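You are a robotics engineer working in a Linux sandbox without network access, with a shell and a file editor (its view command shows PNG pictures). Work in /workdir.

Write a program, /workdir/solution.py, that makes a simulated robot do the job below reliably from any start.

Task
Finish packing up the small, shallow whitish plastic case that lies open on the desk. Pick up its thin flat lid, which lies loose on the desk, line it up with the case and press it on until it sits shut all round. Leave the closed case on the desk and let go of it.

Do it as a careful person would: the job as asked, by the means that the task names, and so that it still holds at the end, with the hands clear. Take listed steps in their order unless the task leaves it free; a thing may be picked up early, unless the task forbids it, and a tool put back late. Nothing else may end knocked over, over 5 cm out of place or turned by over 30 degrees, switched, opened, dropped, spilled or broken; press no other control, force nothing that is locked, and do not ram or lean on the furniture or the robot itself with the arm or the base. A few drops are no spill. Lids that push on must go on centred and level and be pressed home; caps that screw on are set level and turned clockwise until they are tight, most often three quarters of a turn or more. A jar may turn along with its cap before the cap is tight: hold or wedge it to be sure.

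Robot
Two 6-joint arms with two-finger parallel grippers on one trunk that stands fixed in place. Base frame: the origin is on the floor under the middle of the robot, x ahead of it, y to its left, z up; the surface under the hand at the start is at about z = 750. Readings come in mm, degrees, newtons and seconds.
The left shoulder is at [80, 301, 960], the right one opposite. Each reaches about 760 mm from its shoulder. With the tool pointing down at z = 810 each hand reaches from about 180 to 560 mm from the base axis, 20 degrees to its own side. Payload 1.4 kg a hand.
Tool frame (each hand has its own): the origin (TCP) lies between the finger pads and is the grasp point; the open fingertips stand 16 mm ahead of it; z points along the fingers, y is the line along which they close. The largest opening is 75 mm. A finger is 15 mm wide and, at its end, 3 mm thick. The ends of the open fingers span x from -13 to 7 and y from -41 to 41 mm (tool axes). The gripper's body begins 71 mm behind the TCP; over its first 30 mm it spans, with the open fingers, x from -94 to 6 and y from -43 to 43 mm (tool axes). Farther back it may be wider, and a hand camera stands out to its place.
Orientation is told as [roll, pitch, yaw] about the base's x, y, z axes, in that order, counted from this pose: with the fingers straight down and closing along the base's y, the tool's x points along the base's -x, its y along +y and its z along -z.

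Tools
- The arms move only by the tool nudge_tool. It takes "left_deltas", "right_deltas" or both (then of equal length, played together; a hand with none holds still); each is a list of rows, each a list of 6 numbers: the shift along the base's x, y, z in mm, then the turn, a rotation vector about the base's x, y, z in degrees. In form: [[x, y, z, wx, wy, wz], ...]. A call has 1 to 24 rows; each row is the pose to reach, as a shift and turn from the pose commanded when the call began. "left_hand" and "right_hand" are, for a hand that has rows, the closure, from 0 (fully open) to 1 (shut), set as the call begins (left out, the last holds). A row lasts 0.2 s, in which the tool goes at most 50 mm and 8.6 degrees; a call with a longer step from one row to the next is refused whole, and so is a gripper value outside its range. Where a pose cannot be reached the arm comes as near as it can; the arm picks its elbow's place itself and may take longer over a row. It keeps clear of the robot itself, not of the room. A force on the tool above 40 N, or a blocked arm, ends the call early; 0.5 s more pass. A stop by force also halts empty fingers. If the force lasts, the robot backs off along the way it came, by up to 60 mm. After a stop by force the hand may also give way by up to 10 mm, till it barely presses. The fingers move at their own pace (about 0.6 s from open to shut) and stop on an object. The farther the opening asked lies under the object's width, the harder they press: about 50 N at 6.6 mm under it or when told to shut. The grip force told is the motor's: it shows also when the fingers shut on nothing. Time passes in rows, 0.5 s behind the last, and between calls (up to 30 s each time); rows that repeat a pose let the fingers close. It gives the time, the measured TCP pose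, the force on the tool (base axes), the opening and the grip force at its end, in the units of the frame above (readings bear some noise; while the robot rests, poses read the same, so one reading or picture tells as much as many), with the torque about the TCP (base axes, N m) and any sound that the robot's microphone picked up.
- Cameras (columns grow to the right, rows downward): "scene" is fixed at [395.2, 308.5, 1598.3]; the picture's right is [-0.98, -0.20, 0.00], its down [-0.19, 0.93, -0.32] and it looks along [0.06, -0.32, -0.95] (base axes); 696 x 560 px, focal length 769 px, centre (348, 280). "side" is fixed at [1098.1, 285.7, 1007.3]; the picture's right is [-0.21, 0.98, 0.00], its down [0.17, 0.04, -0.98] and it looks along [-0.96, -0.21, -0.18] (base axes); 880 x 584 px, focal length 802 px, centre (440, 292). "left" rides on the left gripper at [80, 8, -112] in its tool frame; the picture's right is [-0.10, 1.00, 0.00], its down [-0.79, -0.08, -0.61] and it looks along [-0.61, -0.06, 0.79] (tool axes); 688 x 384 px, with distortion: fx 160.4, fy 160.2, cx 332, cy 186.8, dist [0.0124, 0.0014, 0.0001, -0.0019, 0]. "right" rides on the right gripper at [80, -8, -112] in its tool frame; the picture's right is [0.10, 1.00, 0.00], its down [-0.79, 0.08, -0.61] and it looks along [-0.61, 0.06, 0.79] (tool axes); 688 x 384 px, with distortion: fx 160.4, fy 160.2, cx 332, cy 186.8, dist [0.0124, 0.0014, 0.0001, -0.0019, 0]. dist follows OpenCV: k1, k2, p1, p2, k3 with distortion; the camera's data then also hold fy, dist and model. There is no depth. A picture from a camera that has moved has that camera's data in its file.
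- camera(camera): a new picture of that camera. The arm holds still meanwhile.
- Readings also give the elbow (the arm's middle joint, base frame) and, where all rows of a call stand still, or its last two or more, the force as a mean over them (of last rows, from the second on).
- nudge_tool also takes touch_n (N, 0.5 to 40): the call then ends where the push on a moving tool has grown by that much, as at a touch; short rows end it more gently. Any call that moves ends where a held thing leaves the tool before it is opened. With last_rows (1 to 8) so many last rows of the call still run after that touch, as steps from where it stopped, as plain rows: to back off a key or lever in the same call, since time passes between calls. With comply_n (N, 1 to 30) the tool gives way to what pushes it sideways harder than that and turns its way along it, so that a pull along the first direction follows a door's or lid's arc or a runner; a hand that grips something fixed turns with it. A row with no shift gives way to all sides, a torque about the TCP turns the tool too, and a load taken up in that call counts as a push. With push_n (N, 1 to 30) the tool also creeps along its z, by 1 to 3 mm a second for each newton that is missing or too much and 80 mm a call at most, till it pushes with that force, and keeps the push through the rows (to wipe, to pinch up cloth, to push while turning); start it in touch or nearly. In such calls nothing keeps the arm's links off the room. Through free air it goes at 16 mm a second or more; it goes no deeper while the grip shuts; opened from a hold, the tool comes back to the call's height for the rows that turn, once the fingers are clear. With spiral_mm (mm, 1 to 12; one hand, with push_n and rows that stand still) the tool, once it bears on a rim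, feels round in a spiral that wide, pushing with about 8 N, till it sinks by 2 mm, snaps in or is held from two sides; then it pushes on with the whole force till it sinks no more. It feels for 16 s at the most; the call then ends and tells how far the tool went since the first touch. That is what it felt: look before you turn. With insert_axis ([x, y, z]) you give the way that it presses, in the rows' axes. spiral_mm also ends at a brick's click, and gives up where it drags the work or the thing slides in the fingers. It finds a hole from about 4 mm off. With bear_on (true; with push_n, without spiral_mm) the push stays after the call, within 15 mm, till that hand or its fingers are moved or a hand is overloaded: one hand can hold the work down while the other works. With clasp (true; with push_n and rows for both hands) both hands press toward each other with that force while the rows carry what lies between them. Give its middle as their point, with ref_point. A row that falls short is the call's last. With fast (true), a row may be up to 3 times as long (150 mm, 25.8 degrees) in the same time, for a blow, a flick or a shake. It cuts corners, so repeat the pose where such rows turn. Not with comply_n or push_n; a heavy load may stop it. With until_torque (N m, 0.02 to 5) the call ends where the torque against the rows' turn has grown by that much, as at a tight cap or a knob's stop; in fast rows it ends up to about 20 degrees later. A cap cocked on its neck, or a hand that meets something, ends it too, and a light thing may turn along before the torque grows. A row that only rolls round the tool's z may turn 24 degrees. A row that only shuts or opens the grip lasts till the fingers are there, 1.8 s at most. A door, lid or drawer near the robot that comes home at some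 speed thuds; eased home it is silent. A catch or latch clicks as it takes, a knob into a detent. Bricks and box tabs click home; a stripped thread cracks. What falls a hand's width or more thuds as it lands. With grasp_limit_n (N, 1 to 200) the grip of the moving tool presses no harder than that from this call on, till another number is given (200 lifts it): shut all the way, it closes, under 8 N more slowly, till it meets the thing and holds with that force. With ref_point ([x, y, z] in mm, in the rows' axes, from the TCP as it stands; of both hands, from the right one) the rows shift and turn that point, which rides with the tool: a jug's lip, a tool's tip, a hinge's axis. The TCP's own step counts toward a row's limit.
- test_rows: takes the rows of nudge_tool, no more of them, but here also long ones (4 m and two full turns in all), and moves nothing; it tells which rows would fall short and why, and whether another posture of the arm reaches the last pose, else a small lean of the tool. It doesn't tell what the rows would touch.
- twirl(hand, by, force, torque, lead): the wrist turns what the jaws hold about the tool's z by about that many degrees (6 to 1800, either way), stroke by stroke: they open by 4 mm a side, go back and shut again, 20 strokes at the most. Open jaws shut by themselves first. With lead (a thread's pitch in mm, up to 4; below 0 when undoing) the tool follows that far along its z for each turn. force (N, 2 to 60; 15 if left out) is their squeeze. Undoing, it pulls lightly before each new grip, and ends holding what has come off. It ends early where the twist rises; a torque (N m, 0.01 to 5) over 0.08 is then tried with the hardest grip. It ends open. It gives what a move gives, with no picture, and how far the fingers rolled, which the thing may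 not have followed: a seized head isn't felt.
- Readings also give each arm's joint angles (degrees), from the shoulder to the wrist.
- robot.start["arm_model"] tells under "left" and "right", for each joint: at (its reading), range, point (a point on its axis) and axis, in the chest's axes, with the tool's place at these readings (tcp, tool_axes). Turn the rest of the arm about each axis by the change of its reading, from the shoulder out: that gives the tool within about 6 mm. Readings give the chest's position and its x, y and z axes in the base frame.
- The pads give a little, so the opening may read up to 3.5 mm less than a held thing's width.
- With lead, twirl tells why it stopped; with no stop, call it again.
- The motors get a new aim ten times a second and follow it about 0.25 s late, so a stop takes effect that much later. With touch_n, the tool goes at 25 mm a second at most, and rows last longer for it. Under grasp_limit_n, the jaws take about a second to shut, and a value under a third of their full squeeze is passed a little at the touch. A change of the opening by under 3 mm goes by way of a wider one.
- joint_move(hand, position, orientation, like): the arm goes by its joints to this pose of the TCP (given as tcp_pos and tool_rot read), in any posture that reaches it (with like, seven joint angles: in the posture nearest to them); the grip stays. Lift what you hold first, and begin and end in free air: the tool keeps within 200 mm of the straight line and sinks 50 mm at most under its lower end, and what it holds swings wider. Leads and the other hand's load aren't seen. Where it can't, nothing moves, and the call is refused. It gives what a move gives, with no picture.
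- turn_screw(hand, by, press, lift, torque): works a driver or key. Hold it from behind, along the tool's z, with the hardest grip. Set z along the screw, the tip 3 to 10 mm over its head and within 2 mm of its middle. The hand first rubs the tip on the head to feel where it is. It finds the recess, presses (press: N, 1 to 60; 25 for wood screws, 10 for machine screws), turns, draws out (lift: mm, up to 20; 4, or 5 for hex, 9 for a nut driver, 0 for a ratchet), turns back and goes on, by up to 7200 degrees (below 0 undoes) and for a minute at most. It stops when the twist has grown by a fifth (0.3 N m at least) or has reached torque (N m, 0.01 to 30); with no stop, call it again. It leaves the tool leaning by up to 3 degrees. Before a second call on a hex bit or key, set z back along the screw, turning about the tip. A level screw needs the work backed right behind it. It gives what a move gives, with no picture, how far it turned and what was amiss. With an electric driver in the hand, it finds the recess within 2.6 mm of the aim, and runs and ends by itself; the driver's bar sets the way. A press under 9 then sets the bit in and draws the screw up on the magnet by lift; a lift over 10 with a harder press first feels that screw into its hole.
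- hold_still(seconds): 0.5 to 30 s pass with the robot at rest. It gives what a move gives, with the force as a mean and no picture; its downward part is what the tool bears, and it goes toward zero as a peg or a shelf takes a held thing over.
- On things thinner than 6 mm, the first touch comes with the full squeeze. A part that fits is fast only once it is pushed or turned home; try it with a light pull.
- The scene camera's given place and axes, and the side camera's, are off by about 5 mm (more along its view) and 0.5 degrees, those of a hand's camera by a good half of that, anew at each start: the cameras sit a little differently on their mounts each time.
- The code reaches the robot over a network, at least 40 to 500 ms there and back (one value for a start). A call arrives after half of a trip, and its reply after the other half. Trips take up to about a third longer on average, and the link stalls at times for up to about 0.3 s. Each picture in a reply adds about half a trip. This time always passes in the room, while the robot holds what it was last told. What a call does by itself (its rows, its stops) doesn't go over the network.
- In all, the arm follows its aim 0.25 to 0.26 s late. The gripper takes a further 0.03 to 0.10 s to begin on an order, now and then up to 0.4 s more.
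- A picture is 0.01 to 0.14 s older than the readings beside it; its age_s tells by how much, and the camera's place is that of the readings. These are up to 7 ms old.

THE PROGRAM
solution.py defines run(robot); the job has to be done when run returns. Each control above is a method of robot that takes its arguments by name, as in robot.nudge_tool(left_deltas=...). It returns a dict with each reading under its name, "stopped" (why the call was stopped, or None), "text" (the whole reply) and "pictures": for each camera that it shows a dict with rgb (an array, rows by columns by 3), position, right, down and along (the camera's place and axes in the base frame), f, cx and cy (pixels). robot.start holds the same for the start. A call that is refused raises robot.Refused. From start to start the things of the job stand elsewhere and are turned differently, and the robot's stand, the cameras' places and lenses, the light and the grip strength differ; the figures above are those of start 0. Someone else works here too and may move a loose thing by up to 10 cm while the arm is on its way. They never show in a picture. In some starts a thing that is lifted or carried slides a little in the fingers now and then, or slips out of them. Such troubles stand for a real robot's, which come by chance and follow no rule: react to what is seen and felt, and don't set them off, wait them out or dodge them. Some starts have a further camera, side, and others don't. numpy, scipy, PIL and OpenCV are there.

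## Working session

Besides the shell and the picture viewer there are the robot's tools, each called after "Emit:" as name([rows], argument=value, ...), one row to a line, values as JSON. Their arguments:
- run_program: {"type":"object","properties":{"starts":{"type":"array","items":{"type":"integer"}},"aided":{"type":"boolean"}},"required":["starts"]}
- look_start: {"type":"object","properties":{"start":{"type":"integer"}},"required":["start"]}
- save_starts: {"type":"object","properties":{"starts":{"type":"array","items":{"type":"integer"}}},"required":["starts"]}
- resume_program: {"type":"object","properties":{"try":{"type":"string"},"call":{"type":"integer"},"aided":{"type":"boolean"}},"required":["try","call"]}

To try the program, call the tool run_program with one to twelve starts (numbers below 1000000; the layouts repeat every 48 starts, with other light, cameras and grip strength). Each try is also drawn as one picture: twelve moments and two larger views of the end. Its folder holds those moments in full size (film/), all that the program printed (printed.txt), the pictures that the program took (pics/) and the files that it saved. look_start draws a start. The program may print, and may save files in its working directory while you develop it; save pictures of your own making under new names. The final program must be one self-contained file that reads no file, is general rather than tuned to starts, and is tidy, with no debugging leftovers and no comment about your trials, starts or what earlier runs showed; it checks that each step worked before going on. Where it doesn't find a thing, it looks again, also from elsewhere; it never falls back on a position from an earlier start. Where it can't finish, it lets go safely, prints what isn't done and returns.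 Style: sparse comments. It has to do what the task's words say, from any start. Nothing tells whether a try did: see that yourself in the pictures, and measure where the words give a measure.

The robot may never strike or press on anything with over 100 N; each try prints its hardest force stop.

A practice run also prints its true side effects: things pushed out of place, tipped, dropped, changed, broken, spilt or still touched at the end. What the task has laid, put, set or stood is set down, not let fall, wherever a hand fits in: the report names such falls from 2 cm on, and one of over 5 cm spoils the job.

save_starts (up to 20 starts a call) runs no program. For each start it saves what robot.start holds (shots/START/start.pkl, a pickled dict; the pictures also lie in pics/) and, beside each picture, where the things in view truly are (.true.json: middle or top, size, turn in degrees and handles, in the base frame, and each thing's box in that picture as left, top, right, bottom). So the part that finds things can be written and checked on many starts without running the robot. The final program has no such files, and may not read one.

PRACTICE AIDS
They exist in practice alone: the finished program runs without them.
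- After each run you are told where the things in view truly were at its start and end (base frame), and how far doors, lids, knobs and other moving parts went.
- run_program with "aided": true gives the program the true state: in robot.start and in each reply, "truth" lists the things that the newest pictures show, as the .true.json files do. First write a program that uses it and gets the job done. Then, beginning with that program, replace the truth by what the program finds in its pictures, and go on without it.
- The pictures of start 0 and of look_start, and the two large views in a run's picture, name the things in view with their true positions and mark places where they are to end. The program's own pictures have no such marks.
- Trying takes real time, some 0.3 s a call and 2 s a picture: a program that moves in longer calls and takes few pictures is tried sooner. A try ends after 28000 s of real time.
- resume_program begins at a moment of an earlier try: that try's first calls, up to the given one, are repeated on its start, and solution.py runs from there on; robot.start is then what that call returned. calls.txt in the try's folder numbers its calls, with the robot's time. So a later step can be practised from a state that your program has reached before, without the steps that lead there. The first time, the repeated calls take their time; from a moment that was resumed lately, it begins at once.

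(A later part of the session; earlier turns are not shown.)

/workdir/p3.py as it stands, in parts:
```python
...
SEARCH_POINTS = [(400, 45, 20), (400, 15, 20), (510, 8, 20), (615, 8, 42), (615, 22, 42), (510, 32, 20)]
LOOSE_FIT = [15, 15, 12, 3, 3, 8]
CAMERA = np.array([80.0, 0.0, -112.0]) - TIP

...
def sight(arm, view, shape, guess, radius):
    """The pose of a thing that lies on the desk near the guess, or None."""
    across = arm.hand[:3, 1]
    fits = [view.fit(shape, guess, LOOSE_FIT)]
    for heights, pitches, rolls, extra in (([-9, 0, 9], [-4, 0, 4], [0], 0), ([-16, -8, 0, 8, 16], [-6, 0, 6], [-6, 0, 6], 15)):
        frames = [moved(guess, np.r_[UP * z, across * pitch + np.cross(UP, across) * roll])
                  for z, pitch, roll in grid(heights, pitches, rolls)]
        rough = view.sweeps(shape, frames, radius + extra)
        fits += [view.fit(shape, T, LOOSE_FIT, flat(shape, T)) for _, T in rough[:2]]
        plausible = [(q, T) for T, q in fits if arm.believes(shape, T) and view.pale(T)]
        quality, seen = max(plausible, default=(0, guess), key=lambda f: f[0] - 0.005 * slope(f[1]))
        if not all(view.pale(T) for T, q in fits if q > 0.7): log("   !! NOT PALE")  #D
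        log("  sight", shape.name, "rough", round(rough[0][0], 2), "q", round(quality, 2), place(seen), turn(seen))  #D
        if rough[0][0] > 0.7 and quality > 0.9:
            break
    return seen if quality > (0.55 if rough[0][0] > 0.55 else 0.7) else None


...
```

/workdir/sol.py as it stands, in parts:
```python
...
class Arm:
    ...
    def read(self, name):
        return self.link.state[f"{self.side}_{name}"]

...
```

```bash
cd /workdir && sed -n 330,640p p3.py; cat starts.txt | head -20
```

```text
        def shifted(T):
            return pose(place(T) - place(expected)) @ goal

        def fitted(T):
            return refit(T, grip, shifted(T), 12 if shape.wall else 22)

        heights = [14, 32, 60] if grip.tilt < 32 else [30, 50, 80]
        thing = self.hover(arm, shape, thing, lambda T: holding(T, fitted(T)), heights, approach_opening(shape, grip))
        grip = fitted(thing)
        height = arm.touch_down(raised(holding(thing, grip), -shape.height))
        log("  down", between(holding(thing, grip), arm.hand), "tilt", grip.tilt)  #D
        if height > 9:
            raise Setback(f"the fingers did not get down beside the {shape.name}")
        self.grasp(shape, thing, grip, thing)
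        return shifted(thing)

    def grasp(self, shape, thing, grip, origin):
        arm = grip.arm
        self.load = Load(shape, origin, grip, np.linalg.inv(arm.hand) @ thing)
        arm.set_fingers(0, grasp_limit_n=15 if shape.wall else 25)
        self.check_grip()
        self.carry(raised(arm.hand, DESK + CARRY_HEIGHT - place(thing)[2]), pace=8)

    def drag(self, shape, arm, shift):
        """Draws a thing that no grip reaches nearer, with the shut fingertips on its floor or top."""
        poke = poker(arm)
        thing = self.hover(arm, shape, self.desk.things[shape], poke, [25, 45, 70], 0)
        floor = raised(poke(thing), shape.wall - shape.height if shape.wall else 0)
        height = arm.touch_down(floor)
        log("  down", between(floor, arm.hand), round(slope(floor @ FINGERS_DOWN)))  #D
        dbg_side(self)  #D
        if height > shape.height + 4:
            raise Setback(f"the fingers did not get down on the {shape.name}")
        if shape.wall and slope(floor @ FINGERS_DOWN) > 50:
            stuck = sum(apart(self.desk.things[shape], earlier) < 8 for earlier in self.dragged)
            shift = pose(place(shift) * min(1, (safe_stroke(thing, arm.bearing(thing)) + 8 * stuck) / DRAG_LENGTH))
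            self.dragged.append(self.desk.things[shape])
        arm.guide(shift @ raised(arm.hand, -np.clip(height, 1, 5)), pace=5, push=3)
        dbg_side(self)  #D
        arm.guide(raised(arm.hand, 40))
        if shape.wall and sight(arm, arm.view(), shape, shift @ thing, 35) is None:
            # The case may stand on its wall: a stroke back that passes over a flat case tips it onto its floor.
            log("RIGHTING")  #D
            back = raised(floor, 24)
            front = pose(place(shift) * (1 + 30 / np.linalg.norm(place(shift)))) @ back
            arm.guide(raised(front, 16), front, back, pace=6)
            dbg_side(self)  #D
            arm.guide(raised(arm.hand, 30))

    def untangle(self, things):
        """Takes a lid off the case's rim, or draws one off that leans on it. Tells whether the lid lay so."""
        (_, origin, grip, held), lid = self.last_lid
        arm, poke = grip.arm, poker(grip.arm)

        def takeable(T):
            return slope(T) < 10 and arm.reaches(flat(LID, T) @ np.linalg.inv(held), 5)

        def goal(T):
            if takeable(T):
                return pose(place(T), UP * heading(T)) @ np.linalg.inv(held)
            return poke(T if slope(T) < 10 else downhill(T, 7) @ T)

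        try:
            lid = self.hover(arm, LID, handier(things.get(LID, lid), grip), goal, [24, 42, 72],
                             approach_opening(LID, grip), piled=True)
        except Setback:
            lid = None
        if lid is None or slope(lid) < 10 and place(lid)[2] < DESK + CASE.height - 1:
            arm.park()
            return False
        if takeable(lid):
            arm.guide(goal(lid), pace=4)
            log("  down", between(goal(lid), arm.hand))  #D
            self.grasp(LID, lid, grip, origin)
            self.close(flat(CASE, lid))
        else:
            arm.set_fingers(0)
            arm.touch_down(goal(lid))
            log("  down poke", between(goal(lid), arm.hand))  #D
            dbg_side(self)  #D
            away = downhill(lid, 30) @ arm.hand if slope(lid) > 10 else arm.outward(arm.hand, -50)
            arm.guide(raised(away, -4), pace=5, push=3)
            dbg_side(self)  #D
            arm.guide(raised(arm.hand, 40))
        return True

    def check_grip(self):
        shape, _, grip, _ = self.load
        if not -4 < grip.arm.read("opening") - thickness(shape, grip) < (12 if shape.wall else 1.5):
            raise Setback(f"the {shape.name} is not properly in the fingers")

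    def carry(self, *targets, pace=12):
        self.load.grip.arm.guide(*targets, pace=pace)
        self.check_grip()

    def convey(self, *targets):
        """Carries the load across the desk: low, but high enough to clear what lies in the way."""
        start = self.load.grip.arm.hand
        points = apply(line([start, *targets], 10), np.array([[0, 0, 0], CAMERA]))
        if ((self.desk.distance(points, self.desk.things, False) < 50) & (points[..., 2] < DESK + 65)).any():
            log("  high way")  #D
            self.carry(raised(start, max(0, CLEAR_HEIGHT - place(start)[2])), pace=8)
            targets = [raised(T, max(0, CLEAR_HEIGHT - place(T)[2])) for T in targets]
        self.carry(*targets)

    def release(self):
        shape, _, grip, held = self.load
        if shape == LID:
            self.last_lid = self.load, flat(LID, grip.arm.hand @ held)
        grip.arm.set_fingers(approach_opening(shape, grip))
        self.load = None
        grip.arm.guide(raised(grip.arm.hand, 40))

    def set_down(self, goal):
        shape, _, grip, _ = self.load
        hand = raised(holding(goal, grip), -shape.height)
        self.convey(raised(hand, CARRY_HEIGHT - shape.height))
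        self.carry(raised(hand, 12), pace=8)
        grip.arm.touch_down(hand)
        self.release()

    def lid_in_hand(self, view, held, firm=False):
        """The lid's pose in the hand, seen anew since it may slide there."""
        hand = self.load.grip.arm.hand
        before = hand @ held
        frames = [moved(before, np.r_[UP * z, hand[:3, 1] * t]) for z, t in grid([-4, 0, 4], range(-20, 21, 5))]
        _, rough = view.sweeps(LID, frames, 14, [0])[0]
        seen, quality = view.fit(LID, before, [0.3] * 6 if firm else [2, 2, 0.8, 1, 1, 1.5])
        other, other_quality = view.fit(LID, rough, [2, 2, 2, 1.5, 1.5, 1.5])
        if other_quality > quality + 0.15:
            seen, quality = other, other_quality
        log("  held q", round(quality, 2), round(other_quality, 2), between(before, seen))  #D
        if quality < 0.4:
            raise Setback("the lid does not show clearly in the fingers")
        held = np.linalg.inv(hand) @ seen
        self.load.held[1, 3] = held[1, 3]  # the true middle between the fingers
        return held

    def covers(self, held):
        """Outlines of the lid and of the fingers, which hide the case."""
        arm = self.load.grip.arm
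        y = arm.read("opening") / 2
        fingers = [vec([0, 0, 0, 0, -30], [y, y + 4, y + 22, y, y], [2, 2, -55, -55, -20]) * [1, s, 1] for s in (1, -1)]
        return [apply(arm.hand @ held, corners(LID))] + [apply(arm.hand, finger) for finger in fingers]

    def lead_in(self, held, case, side, aimed):
        """Brings the lid level onto the rim, from one side and looking on the way.

        Returns the lid's pose in the hand, the case's pose, and whether the lid was set down."""
        grip = self.load.grip
        arm = grip.arm

        def hand_for(aside, gap, outward=0):
            lid = facing(case, grip.quarter) @ pose([aimed[0], aimed[1] + side * aside, LID.height + gap])
            return arm.outward(facing(lid, -grip.quarter) @ np.linalg.inv(held), outward)

        clear, before = thickness(CASE, grip) + 24, case
        for aside in (clear, clear + 30, -clear - 15, None):
            if aside is None:
                raise Setback("the case is not where it was")
            outward = next((d for d in (0, -10, -20) if arm.reaches(hand_for(aside * 1.1, 26, d), 8)), None)
            if outward is not None:
                self.convey(hand_for(aside * 1.1, 26, outward), hand_for(aside, 26, outward))
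                view = arm.view()
                held = self.lid_in_hand(view, held)
                seen = self.locate(arm, view, CASE, case)
                if seen is not None:
                    case, side = seen, side * np.sign(aside)
                    break
        if not arm.reaches(hand_for(0, 0), 9):
            raise Setback("the case is out of reach for this grip on the lid")
        if apart(case, before) > 15:
            return held, case, False
        spread = [1.5, 1] if grip.quarter % 2 else [1, 1.5]
        for aside, gap, outward, least in ((20, 18, 6, 0.45), (3, 12, 7, 0.25)):
            self.carry(hand_for(aside, gap, outward), pace=8)
            view = arm.view()
            held = self.lid_in_hand(view, held, firm=True)
            seen, quality = view.fit(CASE, case, [*spread, 0.3, 0.3, 0.3, 0.7], covers=self.covers(held),
                                     reaches=(4, 2, 1))
            log("  case q", round(quality, 2), between(case, seen))  #D
            if quality < least:
                return held, case, False
            if quality > 0.45:
                case = seen
            dbg_rel(self, "hover", facing(case, grip.quarter), facing(arm.hand @ held, grip.quarter))  #D
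        arm.guide(hand_for(0, 4), pace=4)
        dbg_rel(self, "low", facing(case, grip.quarter), facing(arm.hand @ held, grip.quarter), True)  #D
        arm.guide(hand_for(0, -4), pace=4, push=2)
        dbg_rel(self, "land", facing(case, grip.quarter), facing(arm.hand @ held, grip.quarter), True)  #D
        return held, case, True

    def press(self, arm):
        touching = arm.reading
        for force in (8, 14, 20):
            arm.push_down(touching, force)
            if self.link.snapped:
                break
        log("SNAP", self.link.snapped, force)  #D
        arm.push_down(touching, 2)

    def close(self, case):
        _, origin, grip, held = self.load
        arm = grip.arm
        sides = np.array([1, -1])
        spots = facing(case, grip.quarter) @ pose(vec(0, sides * (thickness(CASE, grip) + 24), 0))
        room = self.desk.distance(place(spots), self.desk.things, False)
        side = sides[np.argmax(np.minimum(room, 45) - 0.1 * apart(spots, origin))]
        misses = []
        for _ in range(10):
            aimed = next_aim(misses)
            held, case, landed = self.lead_in(held, case, side, aimed)
            if landed:
                x, y, z = place(np.linalg.inv(facing(case, grip.quarter)) @ arm.hand @ held)
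                self.press(arm)
                dbg_rel(self, "after", facing(case, grip.quarter), facing(arm.hand @ held, grip.quarter), True)  #D
                if self.link.snapped:
                    self.release()
                    return self.inspect(arm, raised(case, LID.height))
                # A case seen too high or too low is also seen too near or too far.
                misses.append((aimed, np.array([x + 0.75 * (z - LID.height + 1.2), y])))
                log("  ahead", misses[-1], next_aim(misses))  #D
            self.carry(raised(arm.hand, max(0, place(case)[2] + 30 - place(arm.hand @ held)[2])), pace=8)
        raise Setback("the lid did not snap in")

    def inspect(self, arm, expected):
        """Checks that the lid stays level on top of the case, and draws the hand clear."""
        lid = sight_on_pile(arm.view(), expected)
        log("FINAL", [(x["centre"], x["yaw"], x["tilt"]) for x in self.link.state.get("truth", []) if "case" in x["name"]])  #D
        arm.move(arm.aloft(arm.hand, 170))
        if lid is not None and slope(lid) < 8 and place(lid)[2] > DESK + CASE.height - 2:
            self.shut = self.link.snapped

    def bring(self, shape, users, margin, slack):
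        """Moves a thing to where one of the users' grips can work with it. Tells whether there was a way."""
        thing = self.desk.things[shape]
        carry_grips = grips(self.arms, self.desk, shape, thing, CARRY_TILTS, margin)
        if not carry_grips:
            log("drag", shape.name)  #D
            self.drag(shape, *best_drag(self.arms, self.desk, shape))
            return True
        anchors = [thing, self.origins[LID], self.origins[shape]]
        plan = best_move(self.desk, shape, leanest(carry_grips, 1), users, anchors, slack)
        if plan:
            log("relocate", shape.name, plan[0].arm.side, np.array(plan[0][1:]), place(plan[1]), heading(plan[1]))  #D
            self.set_down(self.pick(shape, thing, *plan))
            self.moves += 1
        return bool(plan)

    def step(self, view, things):
        """Closes the case if one arm reaches both parts well; else moves one of them to that end."""
        if self.last_lid and (len(things) < 2 or apart(*things.values()) < 50) and self.untangle(things):
            return
        if len(things) < 2:
            things = self.search(things)
        desk = self.desk = DeskMap(view, things)
        lid, case = things[LID], things[CASE]
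        self.origins = {**things, **self.origins}
        near = apart(case, self.origins[LID]) < FARTHEST_CARRY + 18
        for margin, slack in ((self.margin, 0), (10, 16)):
            lid_grips = grips(self.arms, desk, LID, lid, LID_TILTS, margin)
            cost, grip = direct_grip(desk, lid_grips, case, margin)
            handy = near and cost < 30 + 18 * self.moves
            if not handy and self.bring(CASE, leanest(lid_grips, 3), margin, slack):
                return
            if grip and (near or slack):
                log("direct", grip.arm.side, np.array(grip[1:]), round(cost))  #D
                return self.close(self.pick(LID, lid, grip, handier(case, grip)))
        usual = [(tilt + 15 * quarter, Grip(arm, quarter, tilt, 0))
                 for arm in self.arms for quarter in (0, 1) for tilt in (10, 17, 24)]
        seating = [(cost, grip) for cost, grip in usual if near and direct_grip(desk, [(0, grip)], case, 20)[1]]
        for shape, users in ((LID, seating), (CASE, usual), (LID, usual)):
            if users and any(self.bring(shape, users, 10, slack) for slack in (0, 16)):
                return
        raise Setback("there is no place to work at")

    def put_back(self):
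        """Lays what the hand still holds where it was, and opens the hand."""
        if self.load is None:
            return
        _, origin, grip, _ = self.load
        try:
            self.check_grip()
            self.carry(raised(grip.arm.hand, max(0, DESK + 30 - place(grip.arm.hand)[2])), pace=8)
            self.set_down(origin)
        except Setback:
            if self.load:
                self.release()


def run(robot):
    job = Job(robot)
    for rounds_left in range(19, -1, -1):
        try:
            job.put_back()
            view, things = job.survey()
            job.shut = job.link.snapped and CASE not in things
            job.link.snapped = False
            if rounds_left and not job.shut:
                job.step(view, things)
        except Setback as setback:
            print(f"Setback: {setback}.")
            log("SETBACK", setback)  #D
            job.margin = min(job.margin + 5, 30)
        if job.shut or job.vain_searches == 3:
            break
    print("The case is shut." if job.shut else "Not done: the lid is not pressed onto the case.")
[568584, 653063, 261518, 229667, 415400, 102925, 522438, 474432, 949081, 922386, 5790, 937889]
[531948, 104311, 488000, 559403, 481903, 756629, 497164, 291075, 757359, 743741, 277489, 90129]
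```

```bash
cd /workdir && sed -i '/^from itertools import product$/d' p1.py && grep -n "product" p1.py p2.py p3.py; python3 - <<'E'
import re
s=open('p3.py').read()
old="""    for heights, pitches, rolls, extra in (([-9, 0, 9], [-4, 0, 4], [0], 0), ([-16, -8, 0, 8, 16], [-6, 0, 6], [-6, 0, 6], 15)):
"""
new="""    for heights, pitches, rolls, extra in SIGHT_SWEEPS:
"""
assert old in s
s=s.replace(old,new)
old="""LOOSE_FIT = [15, 15, 12, 3, 3, 8]
"""
new="""# errors in height, pitch and roll to allow for, and how much farther to look
SIGHT_SWEEPS = [([-9, 0, 9], [-4, 0, 4], [0], 0), ([-16, -8, 0, 8, 16], [-6, 0, 6], [-6, 0, 6], 15)]
LOOSE_FIT = [15, 15, 12, 3, 3, 8]
"""
s=s.replace(old,new)
open('p3.py','w').write(s)
E
./build.sh dev; awk 'length>120' sol.py; python3 -m pyflakes sol.py 2>&1 | head; cat dev.py; cat sm.sh land.sh
```

```text
python3.13: No module named pyflakes
import pickle as _pk
np.set_printoptions(precision=1, suppress=True, linewidth=200)
_LF = open("log.txt", "w"); _PICS = []
def log(*a): print(*a, file=_LF, flush=True)
def dbg_call(name, arguments, state):
    if name == "camera":
        _PICS.append((len(_PICS), arguments["camera"], {k: v for k, v in state.items() if k != "text"})); log(f"   [pic {len(_PICS)-1} {arguments['camera']} t{state['time']}]")
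    extra = [l for l in state["text"].split("\n") if name != "camera" and (not l.startswith(("left_", "right_", "time", "chest", "stops so")) and "allow a turn" not in l)]
    if extra: log("   !!", extra)
_MOV = []
def dbg_arm(a):
    _MOV.append((a.side, a.link.state['time'], a.inverse(a.command)[0], a.inverse(a.reading)[0], a.read('joint angles')))
    log(f"   {a.side[0]} t{a.link.state['time']}", place(a.hand), "lag", between(a.command, a.reading), "Fz", a.read("force")[2], "op", a.read("opening"))
def dbg_rel(job, tag, case, lid, look=False):
    rel = np.linalg.inv(case) @ lid; s = ""
    if "truth" in job.link.robot.start:
        if look: job.load.grip.arm.view()
        t = {x["name"]: x for x in job.link.state.get("truth", [])}
        l, c = t.get("plastic case lid"), t.get("small plastic case")
        if l and c: s = f"TRUE {case[:3,:3].T @ (np.array(l['centre']) - c['centre']) - UP * 8.5} yaw {wrap(l['yaw'] - c['yaw'], 180):.0f} tilt {l['tilt']} case {np.array(c['centre'], int)}"
    log("  REL", tag, place(rel) - UP * 5, turn(rel), s)
def dbg_side(job):
    cam = "side" if "side" in job.link.robot.start["pictures"] else "scene"
    job.link.call("camera", camera=cam)
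    log("  TRUTH", [(x["centre"], x["yaw"], x["tilt"]) for x in job.link.state.get("truth", []) if "case" in x["name"]])
_run = run
def run(robot):
    try: _run(robot)
    finally: _pk.dump(_PICS, open("pics.pkl", "wb")); _pk.dump(_MOV, open("mov.pkl", "wb"))
#!/bin/sh
# short summary of runs matching $1
for d in /workdir/runs/$1*; do echo "== $(basename $d)"; /workdir/lg.sh $(basename $d)/../$(basename $d) XXXX 2>/dev/null >/dev/null; cut -c1-190 $d/log.txt | sed 's/  */ /g; s/\[ /[/g; s/array//g' | grep -E "${2:-REL land|SNAP|SETBACK|relocate|direct|drag|ahead|!!|survey}" | grep -v "heard: snap"; done
#!/bin/sh
/workdir/sm.sh $1 'REL land|SNAP|direct|SETB|^drag|^reloc' | grep -v '^SNAP False' | cut -c1-100 | sed 's/ case \[.*//' | awk '/^==/{printf "\n%s ",$2;next}/^drag/{printf "D ";next}/^reloc/{printf "R%s ",substr($2,1,1);next}/SETB/{printf "X ";next}/^direct/{printf "%s%s%s ",$2,$3,$4;next}/SNAP/{printf " S%s",$3;next}{sub(/REL land/,"");sub(/\] \[[^]]*\] TRUE/,"] T");sub(/yaw.*/,"");printf "|%s",$0}' | cut -c1-260; echo
```

Emit:
run_program(starts=[568584,653063,261518,229667,415400,102925,522438,474432,949081,922386,5790,937889], aided=true)

```text
start 568584: the program ran to its end; ended at 262 s after 141 calls; force stops 0; side effects: none; picture: runs/045_start568584/film.png
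truly, at the start (base frame, mm): small plastic case middle [682.0, 136.0, 756.0], turned 98.0 degrees; plastic case lid middle [509.0, -14.0, 752.0], turned -135.0 degrees; pen middle [608.0, -184.0, 755.0], turned -65.0 degrees; stubby screwdriver middle [665.0, -113.0, 766.0], turned -25.0 degrees
truly, at the end (base frame, mm): small plastic case middle [469.0, 74.0, 756.0], turned -163.0 degrees; plastic case lid middle [469.0, 74.0, 763.0], turned -163.0 degrees; stubby screwdriver middle [665.0, -113.0, 766.0], turned -25.0 degrees; pen middle [608.0, -184.0, 755.0], turned -65.0 degrees; menu key middle [759.0, -222.0, 775.0], slid to -0.0 (shut 0.0, open 4.0); right control key middle [744.0, -241.0, 775.0], slid to -0.0 (shut 0.0, open 4.0)
truly, parts that move: kitchen scale tare button slides from 0 (shut) to 2 (open) mm: -0 at the start, -0 to -0 on the way, -0 at the end; dock power button slides from 0 (shut) to 2 (open) mm: -0 at the start, -0 to -0 on the way, -0 at the end; system key slides from 0 (shut) to 4 (open) mm: -0 at the start, -0 to -0 on the way, -0 at the end; left control key slides from 0 (shut) to 4 (open) mm: -0 at the start, -0 to -0 on the way, -0 at the end; left alt key slides from 0 (shut) to 4 (open) mm: -0 at the start, -0 to -0 on the way, -0 at the end; space key slides from 0 (shut) to 4 (open) mm: -0 at the start, -0 to -0 on the way, -0 at the end; left shift key slides from 0 (shut) to 4 (open) mm: -0 at the start, -0 to -0 on the way, -0 at the end; z key slides from 0 (shut) to 4 (open) mm: -0 at the start, -0 to -0 on the way, -0 at the end
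Setback: the case is not where it was.
The case is shut.

start 653063: the program ran to its end; ended at 105 s after 49 calls; force stops 0; side effects: none; picture: runs/045_start653063/film.png
truly, at the start (base frame, mm): small plastic case middle [558.0, 113.0, 756.0], turned 61.0 degrees; plastic case lid middle [438.0, -85.0, 752.0], turned -135.0 degrees; pen middle [537.0, -254.0, 755.0], turned -65.0 degrees; stubby screwdriver middle [594.0, -184.0, 766.0], turned -25.0 degrees
truly, at the end (base frame, mm): small plastic case middle [413.0, -3.0, 756.0], turned 38.0 degrees; plastic case lid middle [413.0, -3.0, 763.0], turned -141.0 degrees; stubby screwdriver middle [594.0, -184.0, 766.0], turned -25.0 degrees; pen middle [537.0, -254.0, 755.0], turned -65.0 degrees; menu key middle [688.0, -293.0, 775.0], slid to -0.0 (shut 0.0, open 4.0); function key middle [703.0, -274.0, 775.0], slid to -0.0 (shut 0.0, open 4.0); right control key middle [673.0, -311.0, 775.0], slid to -0.0 (shut 0.0, open 4.0); right alt key middle [717.0, -255.0, 775.0], slid to -0.0 (shut 0.0, open 4.0)
truly, parts that move: kitchen scale tare button slides from 0 (shut) to 2 (open) mm: -0 at the start, -0 to -0 on the way, -0 at the end; dock power button slides from 0 (shut) to 2 (open) mm: -0 at the start, -0 to -0 on the way, -0 at the end; dock copy button slides from 0 (shut) to 2 (open) mm: -0 at the start, -0 to -0 on the way, -0 at the end; left control key slides from 0 (shut) to 4 (open) mm: -0 at the start, -0 to -0 on the way, -0 at the end; system key slides from 0 (shut) to 4 (open) mm: -0 at the start, -0 to -0 on the way, -0 at the end; left shift key slides from 0 (shut) to 4 (open) mm: -0 at the start, -0 to -0 on the way, -0 at the end; space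 key slides from 0 (shut) to 4 (open) mm: -0 at the start, -0 to -0 on the way, -0 at the end; left alt key slides from 0 (shut) to 4 (open) mm: -0 at the start, -0 to -0 on the way, -0 at the end
The case is shut.

start 261518: the program ran to its end; ended at 99 s after 57 calls; force stops 0; side effects: none; picture: runs/045_start261518/film.png
truly, at the start (base frame, mm): small plastic case middle [549.0, 185.0, 756.0], turned -164.0 degrees; plastic case lid middle [509.0, -14.0, 752.0], turned -135.0 degrees; pen middle [608.0, -184.0, 755.0], turned -65.0 degrees; stubby screwdriver middle [665.0, -113.0, 766.0], turned -25.0 degrees
truly, at the end (base frame, mm): small plastic case middle [421.0, 12.0, 756.0], turned -141.0 degrees; plastic case lid middle [421.0, 12.0, 763.0], turned -141.0 degrees; pen middle [608.0, -184.0, 755.0], turned -65.0 degrees; stubby screwdriver middle [665.0, -113.0, 766.0], turned -25.0 degrees
truly, parts that move: dock copy button slides from 0 (shut) to 2 (open) mm: -0 at the start, -0 to -0 on the way, -0 at the end; dock power button slides from 0 (shut) to 2 (open) mm: -0 at the start, -0 to -0 on the way, -0 at the end; right alt key slides from 0 (shut) to 4 (open) mm: -0 at the start, -0 to -0 on the way, -0 at the end; system key slides from 0 (shut) to 4 (open) mm: -0 at the start, -0 to -0 on the way, -0 at the end; left control key slides from 0 (shut) to 4 (open) mm: -0 at the start, -0 to -0 on the way, -0 at the end; left shift key slides from 0 (shut) to 4 (open) mm: -0 at the start, -0 to -0 on the way, -0 at the end; function key slides from 0 (shut) to 4 (open) mm: -0 at the start, -0 to -0 on the way, -0 at the end; left alt key slides from 0 (shut) to 4 (open) mm: -0 at the start, -0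 to -0 on the way, -0 at the end
The case is shut.

start 229667: the program ran to its end; ended at 111 s after 49 calls; force stops 0; side effects: none; picture: runs/045_start229667/film.png
truly, at the start (base frame, mm): small plastic case middle [602.0, 134.0, 756.0], turned 147.0 degrees; plastic case lid middle [474.0, 21.0, 752.0], turned -135.0 degrees; pen middle [573.0, -148.0, 755.0], turned -65.0 degrees; stubby screwdriver middle [629.0, -78.0, 766.0], turned -25.0 degrees; right control key middle [709.0, -205.0, 775.0], slid to -0.0 (shut 0.0, open 4.0); menu key middle [723.0, -187.0, 775.0], slid to -0.0 (shut 0.0, open 4.0); computer mouse middle [651.0, -325.0, 769.0], turned -129.0 degrees; function key middle [738.0, -168.0, 775.0], slid to -0.0 (shut 0.0, open 4.0)
truly, at the end (base frame, mm): small plastic case middle [395.0, 64.0, 756.0], turned -151.0 degrees; plastic case lid middle [395.0, 64.0, 763.0], turned -151.0 degrees; pen middle [573.0, -148.0, 755.0], turned -65.0 degrees; stubby screwdriver middle [629.0, -78.0, 766.0], turned -25.0 degrees; right control key middle [709.0, -205.0, 775.0], slid to -0.0 (shut 0.0, open 4.0)
truly, parts that move: right control key slides from 0 (shut) to 4 (open) mm: -0 at the start, -0 to -0 on the way, -0 at the end; menu key slides from 0 (shut) to 4 (open) mm: -0 at the start, -0 to -0 on the way, -0 at the end; function key slides from 0 (shut) to 4 (open) mm: -0 at the start, -0 to -0 on the way, -0 at the end; dock copy button slides from 0 (shut) to 2 (open) mm: -0 at the start, -0 to -0 on the way, -0 at the end; dock power button slides from 0 (shut) to 2 (open) mm: -0 at the start, -0 to -0 on the way, -0 at the end; left alt key slides from 0 (shut) to 4 (open) mm: -0 at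 the start, -0 to -0 on the way, -0 at the end; space key slides from 0 (shut) to 4 (open) mm: -0 at the start, -0 to -0 on the way, -0 at the end; system key slides from 0 (shut) to 4 (open) mm: -0 at the start, -0 to -0 on the way, -0 at the end
The case is shut.

start 415400: the program ran to its end; ended at 153 s after 75 calls; force stops 0; side effects: none; picture: runs/045_start415400/film.png
truly, at the start (base frame, mm): small plastic case middle [602.0, 115.0, 756.0], turned 89.0 degrees; plastic case lid middle [474.0, 21.0, 752.0], turned -135.0 degrees; pen middle [573.0, -148.0, 755.0], turned -65.0 degrees; stubby screwdriver middle [629.0, -78.0, 766.0], turned -25.0 degrees
truly, at the end (base frame, mm): small plastic case middle [466.0, -57.0, 756.0], turned 27.0 degrees; kitchen scale middle [283.0, -523.0, 759.0], turned -135.0 degrees; kitchen scale tare button middle [183.0, -501.0, 769.0], slid to -0.0 (shut 0.0, open 2.0); dock power button middle [489.0, -574.0, 802.0], slid to -0.0 (shut 0.0, open 2.0); cereal bowl middle [530.0, -474.0, 784.0], turned -135.0 degrees; drive dock middle [481.0, -622.0, 776.0], turned -135.0 degrees; computer mouse middle [651.0, -325.0, 769.0], turned -129.0 degrees
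truly, parts that move: kitchen scale tare button slides from 0 (shut) to 2 (open) mm: -0 at the start, -0 to -0 on the way, -0 at the end; dock copy button slides from 0 (shut) to 2 (open) mm: -0 at the start, -0 to -0 on the way, -0 at the end; dock power button slides from 0 (shut) to 2 (open) mm: -0 at the start, -0 to -0 on the way, -0 at the end; space key slides from 0 (shut) to 4 (open) mm: -0 at the start, -0 to -0 on the way, -0 at the end; left alt key slides from 0 (shut) to 4 (open) mm: -0 at the start, -0 to -0 on the way, -0 at the end; system key slides from 0 (shut) to 4 (open) mm: -0 at the start, -0 to -0 on the way, -0 at the end; left control key slides from 0 (shut) to 4 (open) mm: -0 at the start, -0 to -0 on the way, -0 at the end; right alt key slides from 0 (shut) to 4 (open) mm: -0 at the start, -0 to -0 on the way, -0 at the end
Setback: the case is not where it was.
The case is shut.

start 102925: the program ran to its end; ended at 119 s after 67 calls; force stops 0; side effects: none; picture: runs/045_start102925/film.png
truly, at the start (base frame, mm): small plastic case middle [663.0, -60.0, 756.0], turned 10.0 degrees; plastic case lid middle [509.0, -85.0, 752.0], turned -135.0 degrees; pen middle [608.0, -255.0, 755.0], turned -65.0 degrees; stubby screwdriver middle [665.0, -184.0, 766.0], turned -25.0 degrees
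truly, at the end (base frame, mm): small plastic case middle [453.0, -174.0, 756.0], turned 17.0 degrees; plastic case lid middle [453.0, -174.0, 763.0], turned -163.0 degrees; pen middle [608.0, -255.0, 755.0], turned -65.0 degrees; stubby screwdriver middle [665.0, -184.0, 766.0], turned -25.0 degrees; right control key middle [744.0, -312.0, 775.0], slid to -0.0 (shut 0.0, open 4.0); menu key middle [759.0, -293.0, 775.0], slid to -0.0 (shut 0.0, open 4.0); computer mouse middle [686.0, -431.0, 769.0], turned -129.0 degrees; function key middle [773.0, -274.0, 775.0], slid to -0.0 (shut 0.0, open 4.0); right shift key middle [768.0, -312.0, 776.0], slid to -0.0 (shut 0.0, open 4.0); right alt key middle [788.0, -255.0, 775.0], slid to -0.0 (shut 0.0, open 4.0); slash key middle [790.0, -284.0, 775.0], slid to -0.0 (shut 0.0, open 4.0); enter key middle [780.0, -328.0, 776.0], slid to -0.0 (shut 0.0, open 4.0); full stop key middle [801.0, -269.0, 775.0], slid to -0.0 (shut 0.0, open 4.0); quote key middle [799.0, -303.0, 776.0], slid to -0.0 (shut 0.0, open 4.0); comma key middle [813.0, -254.0, 775.0], slid to -0.0 (shut 0.0, open 4.0); backslash key middle [790.0, -345.0, 777.0], slid to -0.0 (shut 0.0, open 4.0)
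truly, parts that move: kitchen scale tare button slides from 0 (shut) to 2 (open) mm: -0 at the start, -0 to -0 on the way, -0 at the end; dock power button slides from 0 (shut) to 2 (open) mm: -0 at the start, -0 to -0 on the way, -0 at the end; dock copy button slides from 0 (shut) to 2 (open) mm: -0 at the start, -0 to -0 on the way, -0 at the end; space key slides from 0 (shut) to 4 (open) mm: -0 at the start, -0 to -0 on the way, -0 at the end; right alt key slides from 0 (shut) to 4 (open) mm: -0 at the start, -0 to -0 on the way, -0 at the end; function key slides from 0 (shut) to 4 (open) mm: -0 at the start, -0 to -0 on the way, -0 at the end; left alt key slides from 0 (shut) to 4 (open) mm: -0 at the start, -0 to -0 on the way, -0 at the end; n key slides from 0 (shut) to 4 (open) mm: -0 at the start, -0 to -0 on the way, -0 at the end
The case is shut.

start 522438: the program ran to its end; ended at 108 s after 53 calls; force stops 0; side effects: none; picture: runs/045_start522438/film.png
truly, at the start (base frame, mm): small plastic case middle [589.0, 171.0, 756.0], turned 151.0 degrees; plastic case lid middle [474.0, -49.0, 752.0], turned -135.0 degrees; pen middle [573.0, -219.0, 755.0], turned -65.0 degrees; stubby screwdriver middle [629.0, -148.0, 766.0], turned -25.0 degrees
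truly, at the end (base frame, mm): small plastic case middle [422.0, 21.0, 756.0], turned -177.0 degrees; plastic case lid middle [422.0, 21.0, 763.0], turned -179.0 degrees; stubby screwdriver middle [629.0, -148.0, 766.0], turned -25.0 degrees; pen middle [573.0, -219.0, 755.0], turned -65.0 degrees
truly, parts that move: dock power button slides from 0 (shut) to 2 (open) mm: -0 at the start, -0 to -0 on the way, -0 at the end; dock copy button slides from 0 (shut) to 2 (open) mm: -0 at the start, -0 to -0 on the way, -0 at the end; left control key slides from 0 (shut) to 4 (open) mm: -0 at the start, -0 to -0 on the way, -0 at the end; system key slides from 0 (shut) to 4 (open) mm: -0 at the start, -0 to -0 on the way, -0 at the end; left alt key slides from 0 (shut) to 4 (open) mm: -0 at the start, -0 to -0 on the way, -0 at the end; space key slides from 0 (shut) to 4 (open) mm: -0 at the start, -0 to -0 on the way, -0 at the end; left shift key slides from 0 (shut) to 4 (open) mm: -0 at the start, -0 to -0 on the way, -0 at the end; z key slides from 0 (shut) to 4 (open) mm: -0 at the start, -0 to -0 on the way, -0 at the end
The case is shut.

start 474432: the program ran to its end; ended at 97 s after 49 calls; force stops 0; side effects: none; picture: runs/045_start474432/film.png
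truly, at the start (base frame, mm): small plastic case middle [579.0, 220.0, 756.0], turned 57.0 degrees; plastic case lid middle [509.0, -14.0, 752.0], turned -135.0 degrees; pen middle [608.0, -184.0, 755.0], turned -65.0 degrees
truly, at the end (base frame, mm): small plastic case middle [428.0, 38.0, 756.0], turned 41.0 degrees; plastic case lid middle [428.0, 38.0, 763.0], turned -140.0 degrees; stubby screwdriver middle [665.0, -113.0, 766.0], turned -25.0 degrees; pen middle [608.0, -184.0, 755.0], turned -65.0 degrees
truly, parts that move: kitchen scale tare button slides from 0 (shut) to 2 (open) mm: -0 at the start, -0 to -0 on the way, -0 at the end; dock copy button slides from 0 (shut) to 2 (open) mm: -0 at the start, -0 to -0 on the way, -0 at the end; dock power button slides from 0 (shut) to 2 (open) mm: -0 at the start, -0 to -0 on the way, -0 at the end; left control key slides from 0 (shut) to 4 (open) mm: -0 at the start, -0 to -0 on the way, -0 at the end; system key slides from 0 (shut) to 4 (open) mm: -0 at the start, -0 to -0 on the way, -0 at the end; left alt key slides from 0 (shut) to 4 (open) mm: -0 at the start, -0 to -0 on the way, -0 at the end; left shift key slides from 0 (shut) to 4 (open) mm: -0 at the start, -0 to -0 on the way, -0 at the end; space key slides from 0 (shut) to 4 (open) mm: -0 at the start, -0 to -0 on the way, -0 at the end
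The case is shut.

start 949081: the program ran to its end; ended at 122 s after 49 calls; force stops 0; side effects: none; picture: runs/045_start949081/film.png
truly, at the start (base frame, mm): small plastic case middle [513.0, 47.0, 756.0], turned 156.0 degrees; plastic case lid middle [474.0, -49.0, 752.0], turned -135.0 degrees; pen middle [573.0, -219.0, 755.0], turned -65.0 degrees; stubby screwdriver middle [629.0, -148.0, 766.0], turned -25.0 degrees
truly, at the end (base frame, mm): small plastic case middle [384.0, -34.0, 756.0], turned -158.0 degrees; plastic case lid middle [384.0, -34.0, 763.0], turned -158.0 degrees; pen middle [573.0, -219.0, 755.0], turned -65.0 degrees; stubby screwdriver middle [629.0, -148.0, 766.0], turned -25.0 degrees; right control key middle [709.0, -276.0, 775.0], slid to -0.0 (shut 0.0, open 4.0)
truly, parts that move: kitchen scale tare button slides from 0 (shut) to 2 (open) mm: -0 at the start, -0 to -0 on the way, -0 at the end; dock power button slides from 0 (shut) to 2 (open) mm: -0 at the start, -0 to -0 on the way, -0 at the end; dock copy button slides from 0 (shut) to 2 (open) mm: -0 at the start, -0 to -0 on the way, -0 at the end; right alt key slides from 0 (shut) to 4 (open) mm: -0 at the start, -0 to -0 on the way, -0 at the end; function key slides from 0 (shut) to 4 (open) mm: -0 at the start, -0 to -0 on the way, -0 at the end; menu key slides from 0 (shut) to 4 (open) mm: -0 at the start, -0 to -0 on the way, -0 at the end; left control key slides from 0 (shut) to 4 (open) mm: -0 at the start, -0 to -0 on the way, -0 at the end; right control key slides from 0 (shut) to 4 (open) mm: -0 at the start, -0 to -0 on the way, -0 at the end
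The case is shut.

start 922386: the program ran to its end; ended at 212 s after 106 calls; force stops 0; side effects: none; picture: runs/045_start922386/film.png
truly, at the start (base frame, mm): small plastic case middle [660.0, 59.0, 756.0], turned 20.0 degrees; plastic case lid middle [474.0, -49.0, 752.0], turned -135.0 degrees; pen middle [573.0, -219.0, 755.0], turned -65.0 degrees; stubby screwdriver middle [629.0, -148.0, 766.0], turned -25.0 degrees; right control key middle [709.0, -276.0, 775.0], slid to -0.0 (shut 0.0, open 4.0); computer mouse middle [651.0, -396.0, 769.0], turned -129.0 degrees; menu key middle [723.0, -258.0, 775.0], slid to -0.0 (shut 0.0, open 4.0); function key middle [738.0, -239.0, 775.0], slid to -0.0 (shut 0.0, open 4.0); right shift key middle [732.0, -277.0, 776.0], slid to -0.0 (shut 0.0, open 4.0); right alt key middle [752.0, -220.0, 775.0], slid to -0.0 (shut 0.0, open 4.0); slash key middle [754.0, -249.0, 775.0], slid to -0.0 (shut 0.0, open 4.0); enter key middle [744.0, -292.0, 776.0], slid to -0.0 (shut 0.0, open 4.0); full stop key middle [766.0, -234.0, 775.0], slid to -0.0 (shut 0.0, open 4.0); quote key middle [763.0, -268.0, 776.0], slid to -0.0 (shut 0.0, open 4.0); backslash key middle [755.0, -309.0, 777.0], slid to -0.0 (shut 0.0, open 4.0); comma key middle [778.0, -219.0, 775.0], slid to -0.0 (shut 0.0, open 4.0)
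truly, at the end (base frame, mm): small plastic case middle [489.0, -110.0, 756.0], turned -5.0 degrees; plastic case lid middle [489.0, -110.0, 763.0], turned 176.0 degrees; pen middle [573.0, -219.0, 755.0], turned -65.0 degrees; stubby screwdriver middle [629.0, -148.0, 766.0], turned -25.0 degrees; right control key middle [709.0, -276.0, 775.0], slid to -0.0 (shut 0.0, open 4.0); menu key middle [723.0, -258.0, 775.0], slid to -0.0 (shut 0.0, open 4.0); function key middle [738.0, -239.0, 775.0], slid to -0.0 (shut 0.0, open 4.0); right alt key middle [752.0, -220.0, 775.0], slid to -0.0 (shut 0.0, open 4.0); right shift key middle [732.0, -277.0, 776.0], slid to -0.0 (shut 0.0, open 4.0); slash key middle [754.0, -249.0, 775.0], slid to -0.0 (shut 0.0, open 4.0); computer mouse middle [651.0, -396.0, 769.0], turned -129.0 degrees; full stop key middle [766.0, -234.0, 775.0], slid to -0.0 (shut 0.0, open 4.0); enter key middle [744.0, -292.0, 776.0], slid to -0.0 (shut 0.0, open 4.0); comma key middle [778.0, -219.0, 775.0], slid to -0.0 (shut 0.0, open 4.0); quote key middle [763.0, -268.0, 776.0], slid to -0.0 (shut 0.0, open 4.0); semicolon key middle [775.0, -253.0, 776.0], slid to -0.0 (shut 0.0, open 4.0)
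truly, parts that move: right control key slides from 0 (shut) to 4 (open) mm: -0 at the start, -0 to -0 on the way, -0 at the end; menu key slides from 0 (shut) to 4 (open) mm: -0 at the start, -0 to -0 on the way, -0 at the end; function key slides from 0 (shut) to 4 (open) mm: -0 at the start, -0 to -0 on the way, -0 at the end; right shift key slides from 0 (shut) to 4 (open) mm: -0 at the start, -0 to -0 on the way, -0 at the end; right alt key slides from 0 (shut) to 4 (open) mm: -0 at the start, -0 to -0 on the way, -0 at the end; slash key slides from 0 (shut) to 4 (open) mm: -0 at the start, -0 to -0 on the way, -0 at the end; enter key slides from 0 (shut) to 4 (open) mm: -0 at the start, -0 to -0 on the way, -0 at the end; full stop key slides from 0 (shut) to 4 (open) mm: -0 at the start, -0 to -0 on the way, -0 at the end
The case is shut.

start 5790: the program ran to its end; ended at 196 s after 113 calls; force stops 0; side effects: none; picture: runs/045_start5790/film.png
truly, at the start (base frame, mm): small plastic case middle [696.0, 83.0, 756.0], turned 26.0 degrees; plastic case lid middle [509.0, -85.0, 752.0], turned -135.0 degrees; pen middle [608.0, -255.0, 755.0], turned -65.0 degrees; stubby screwdriver middle [665.0, -184.0, 766.0], turned -25.0 degrees; right control key middle [744.0, -312.0, 775.0], slid to -0.0 (shut 0.0, open 4.0)
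truly, at the end (base frame, mm): small plastic case middle [479.0, -4.0, 756.0], turned 39.0 degrees; plastic case lid middle [479.0, -4.0, 763.0], turned -143.0 degrees; stubby screwdriver middle [665.0, -184.0, 766.0], turned -25.0 degrees; pen middle [608.0, -255.0, 755.0], turned -65.0 degrees; menu key middle [759.0, -293.0, 775.0], slid to -0.0 (shut 0.0, open 4.0); right control key middle [744.0, -312.0, 775.0], slid to -0.0 (shut 0.0, open 4.0); function key middle [773.0, -274.0, 775.0], slid to -0.0 (shut 0.0, open 4.0); right alt key middle [788.0, -255.0, 775.0], slid to -0.0 (shut 0.0, open 4.0)
truly, parts that move: right control key slides from 0 (shut) to 4 (open) mm: -0 at the start, -0 to -0 on the way, -0 at the end; kitchen scale tare button slides from 0 (shut) to 2 (open) mm: -0 at the start, -0 to -0 on the way, -0 at the end; dock power button slides from 0 (shut) to 2 (open) mm: -0 at the start, -0 to -0 on the way, -0 at the end; dock copy button slides from 0 (shut) to 2 (open) mm: -0 at the start, -0 to -0 on the way, -0 at the end; left control key slides from 0 (shut) to 4 (open) mm: -0 at the start, -0 to -0 on the way, -0 at the end; system key slides from 0 (shut) to 4 (open) mm: -0 at the start, -0 to -0 on the way, -0 at the end; left alt key slides from 0 (shut) to 4 (open) mm: -0 at the start, -0 to -0 on the way, -0 at the end; left shift key slides from 0 (shut) to 4 (open) mm: -0 at the start, -0 to -0 on the way, -0 at the end
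The case is shut.

start 937889: the program ran to its end; ended at 182 s after 89 calls; force stops 0; side effects: none; picture: runs/045_start937889/film.png
truly, at the start (base frame, mm): small plastic case middle [619.0, 57.0, 756.0], turned -105.0 degrees; plastic case lid middle [509.0, -14.0, 752.0], turned -135.0 degrees; pen middle [608.0, -184.0, 755.0], turned -65.0 degrees; stubby screwdriver middle [665.0, -113.0, 766.0], turned -25.0 degrees; right control key middle [744.0, -241.0, 775.0], slid to -0.0 (shut 0.0, open 4.0); computer mouse middle [686.0, -361.0, 769.0], turned -129.0 degrees; menu key middle [759.0, -222.0, 775.0], slid to -0.0 (shut 0.0, open 4.0); function key middle [773.0, -203.0, 775.0], slid to -0.0 (shut 0.0, open 4.0); right shift key middle [768.0, -241.0, 776.0], slid to -0.0 (shut 0.0, open 4.0); right alt key middle [788.0, -185.0, 775.0], slid to -0.0 (shut 0.0, open 4.0)
truly, at the end (base frame, mm): small plastic case middle [446.0, 31.0, 756.0], turned -141.0 degrees; plastic case lid middle [446.0, 31.0, 763.0], turned -142.0 degrees; pen middle [608.0, -184.0, 755.0], turned -65.0 degrees; stubby screwdriver middle [665.0, -113.0, 766.0], turned -25.0 degrees; right control key middle [744.0, -241.0, 775.0], slid to -0.0 (shut 0.0, open 4.0); menu key middle [759.0, -222.0, 775.0], slid to -0.0 (shut 0.0, open 4.0)
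truly, parts that move: right control key slides from 0 (shut) to 4 (open) mm: -0 at the start, -0 to -0 on the way, -0 at the end; menu key slides from 0 (shut) to 4 (open) mm: -0 at the start, -0 to -0 on the way, -0 at the end; function key slides from 0 (shut) to 4 (open) mm: -0 at the start, -0 to -0 on the way, -0 at the end; right shift key slides from 0 (shut) to 4 (open) mm: -0 at the start, -0 to -0 on the way, -0 at the end; right alt key slides from 0 (shut) to 4 (open) mm: -0 at the start, -0 to -0 on the way, -0 at the end; kitchen scale tare button slides from 0 (shut) to 2 (open) mm: -0 at the start, -0 to -0 on the way, -0 at the end; dock copy button slides from 0 (shut) to 2 (open) mm: -0 at the start, -0 to -0 on the way, -0 at the end; dock power button slides from 0 (shut) to 2 (open) mm: -0 at the start, -0 to -0 on the way, -0 at the end
Setback: the case is not where it was.
The case is shut.
```

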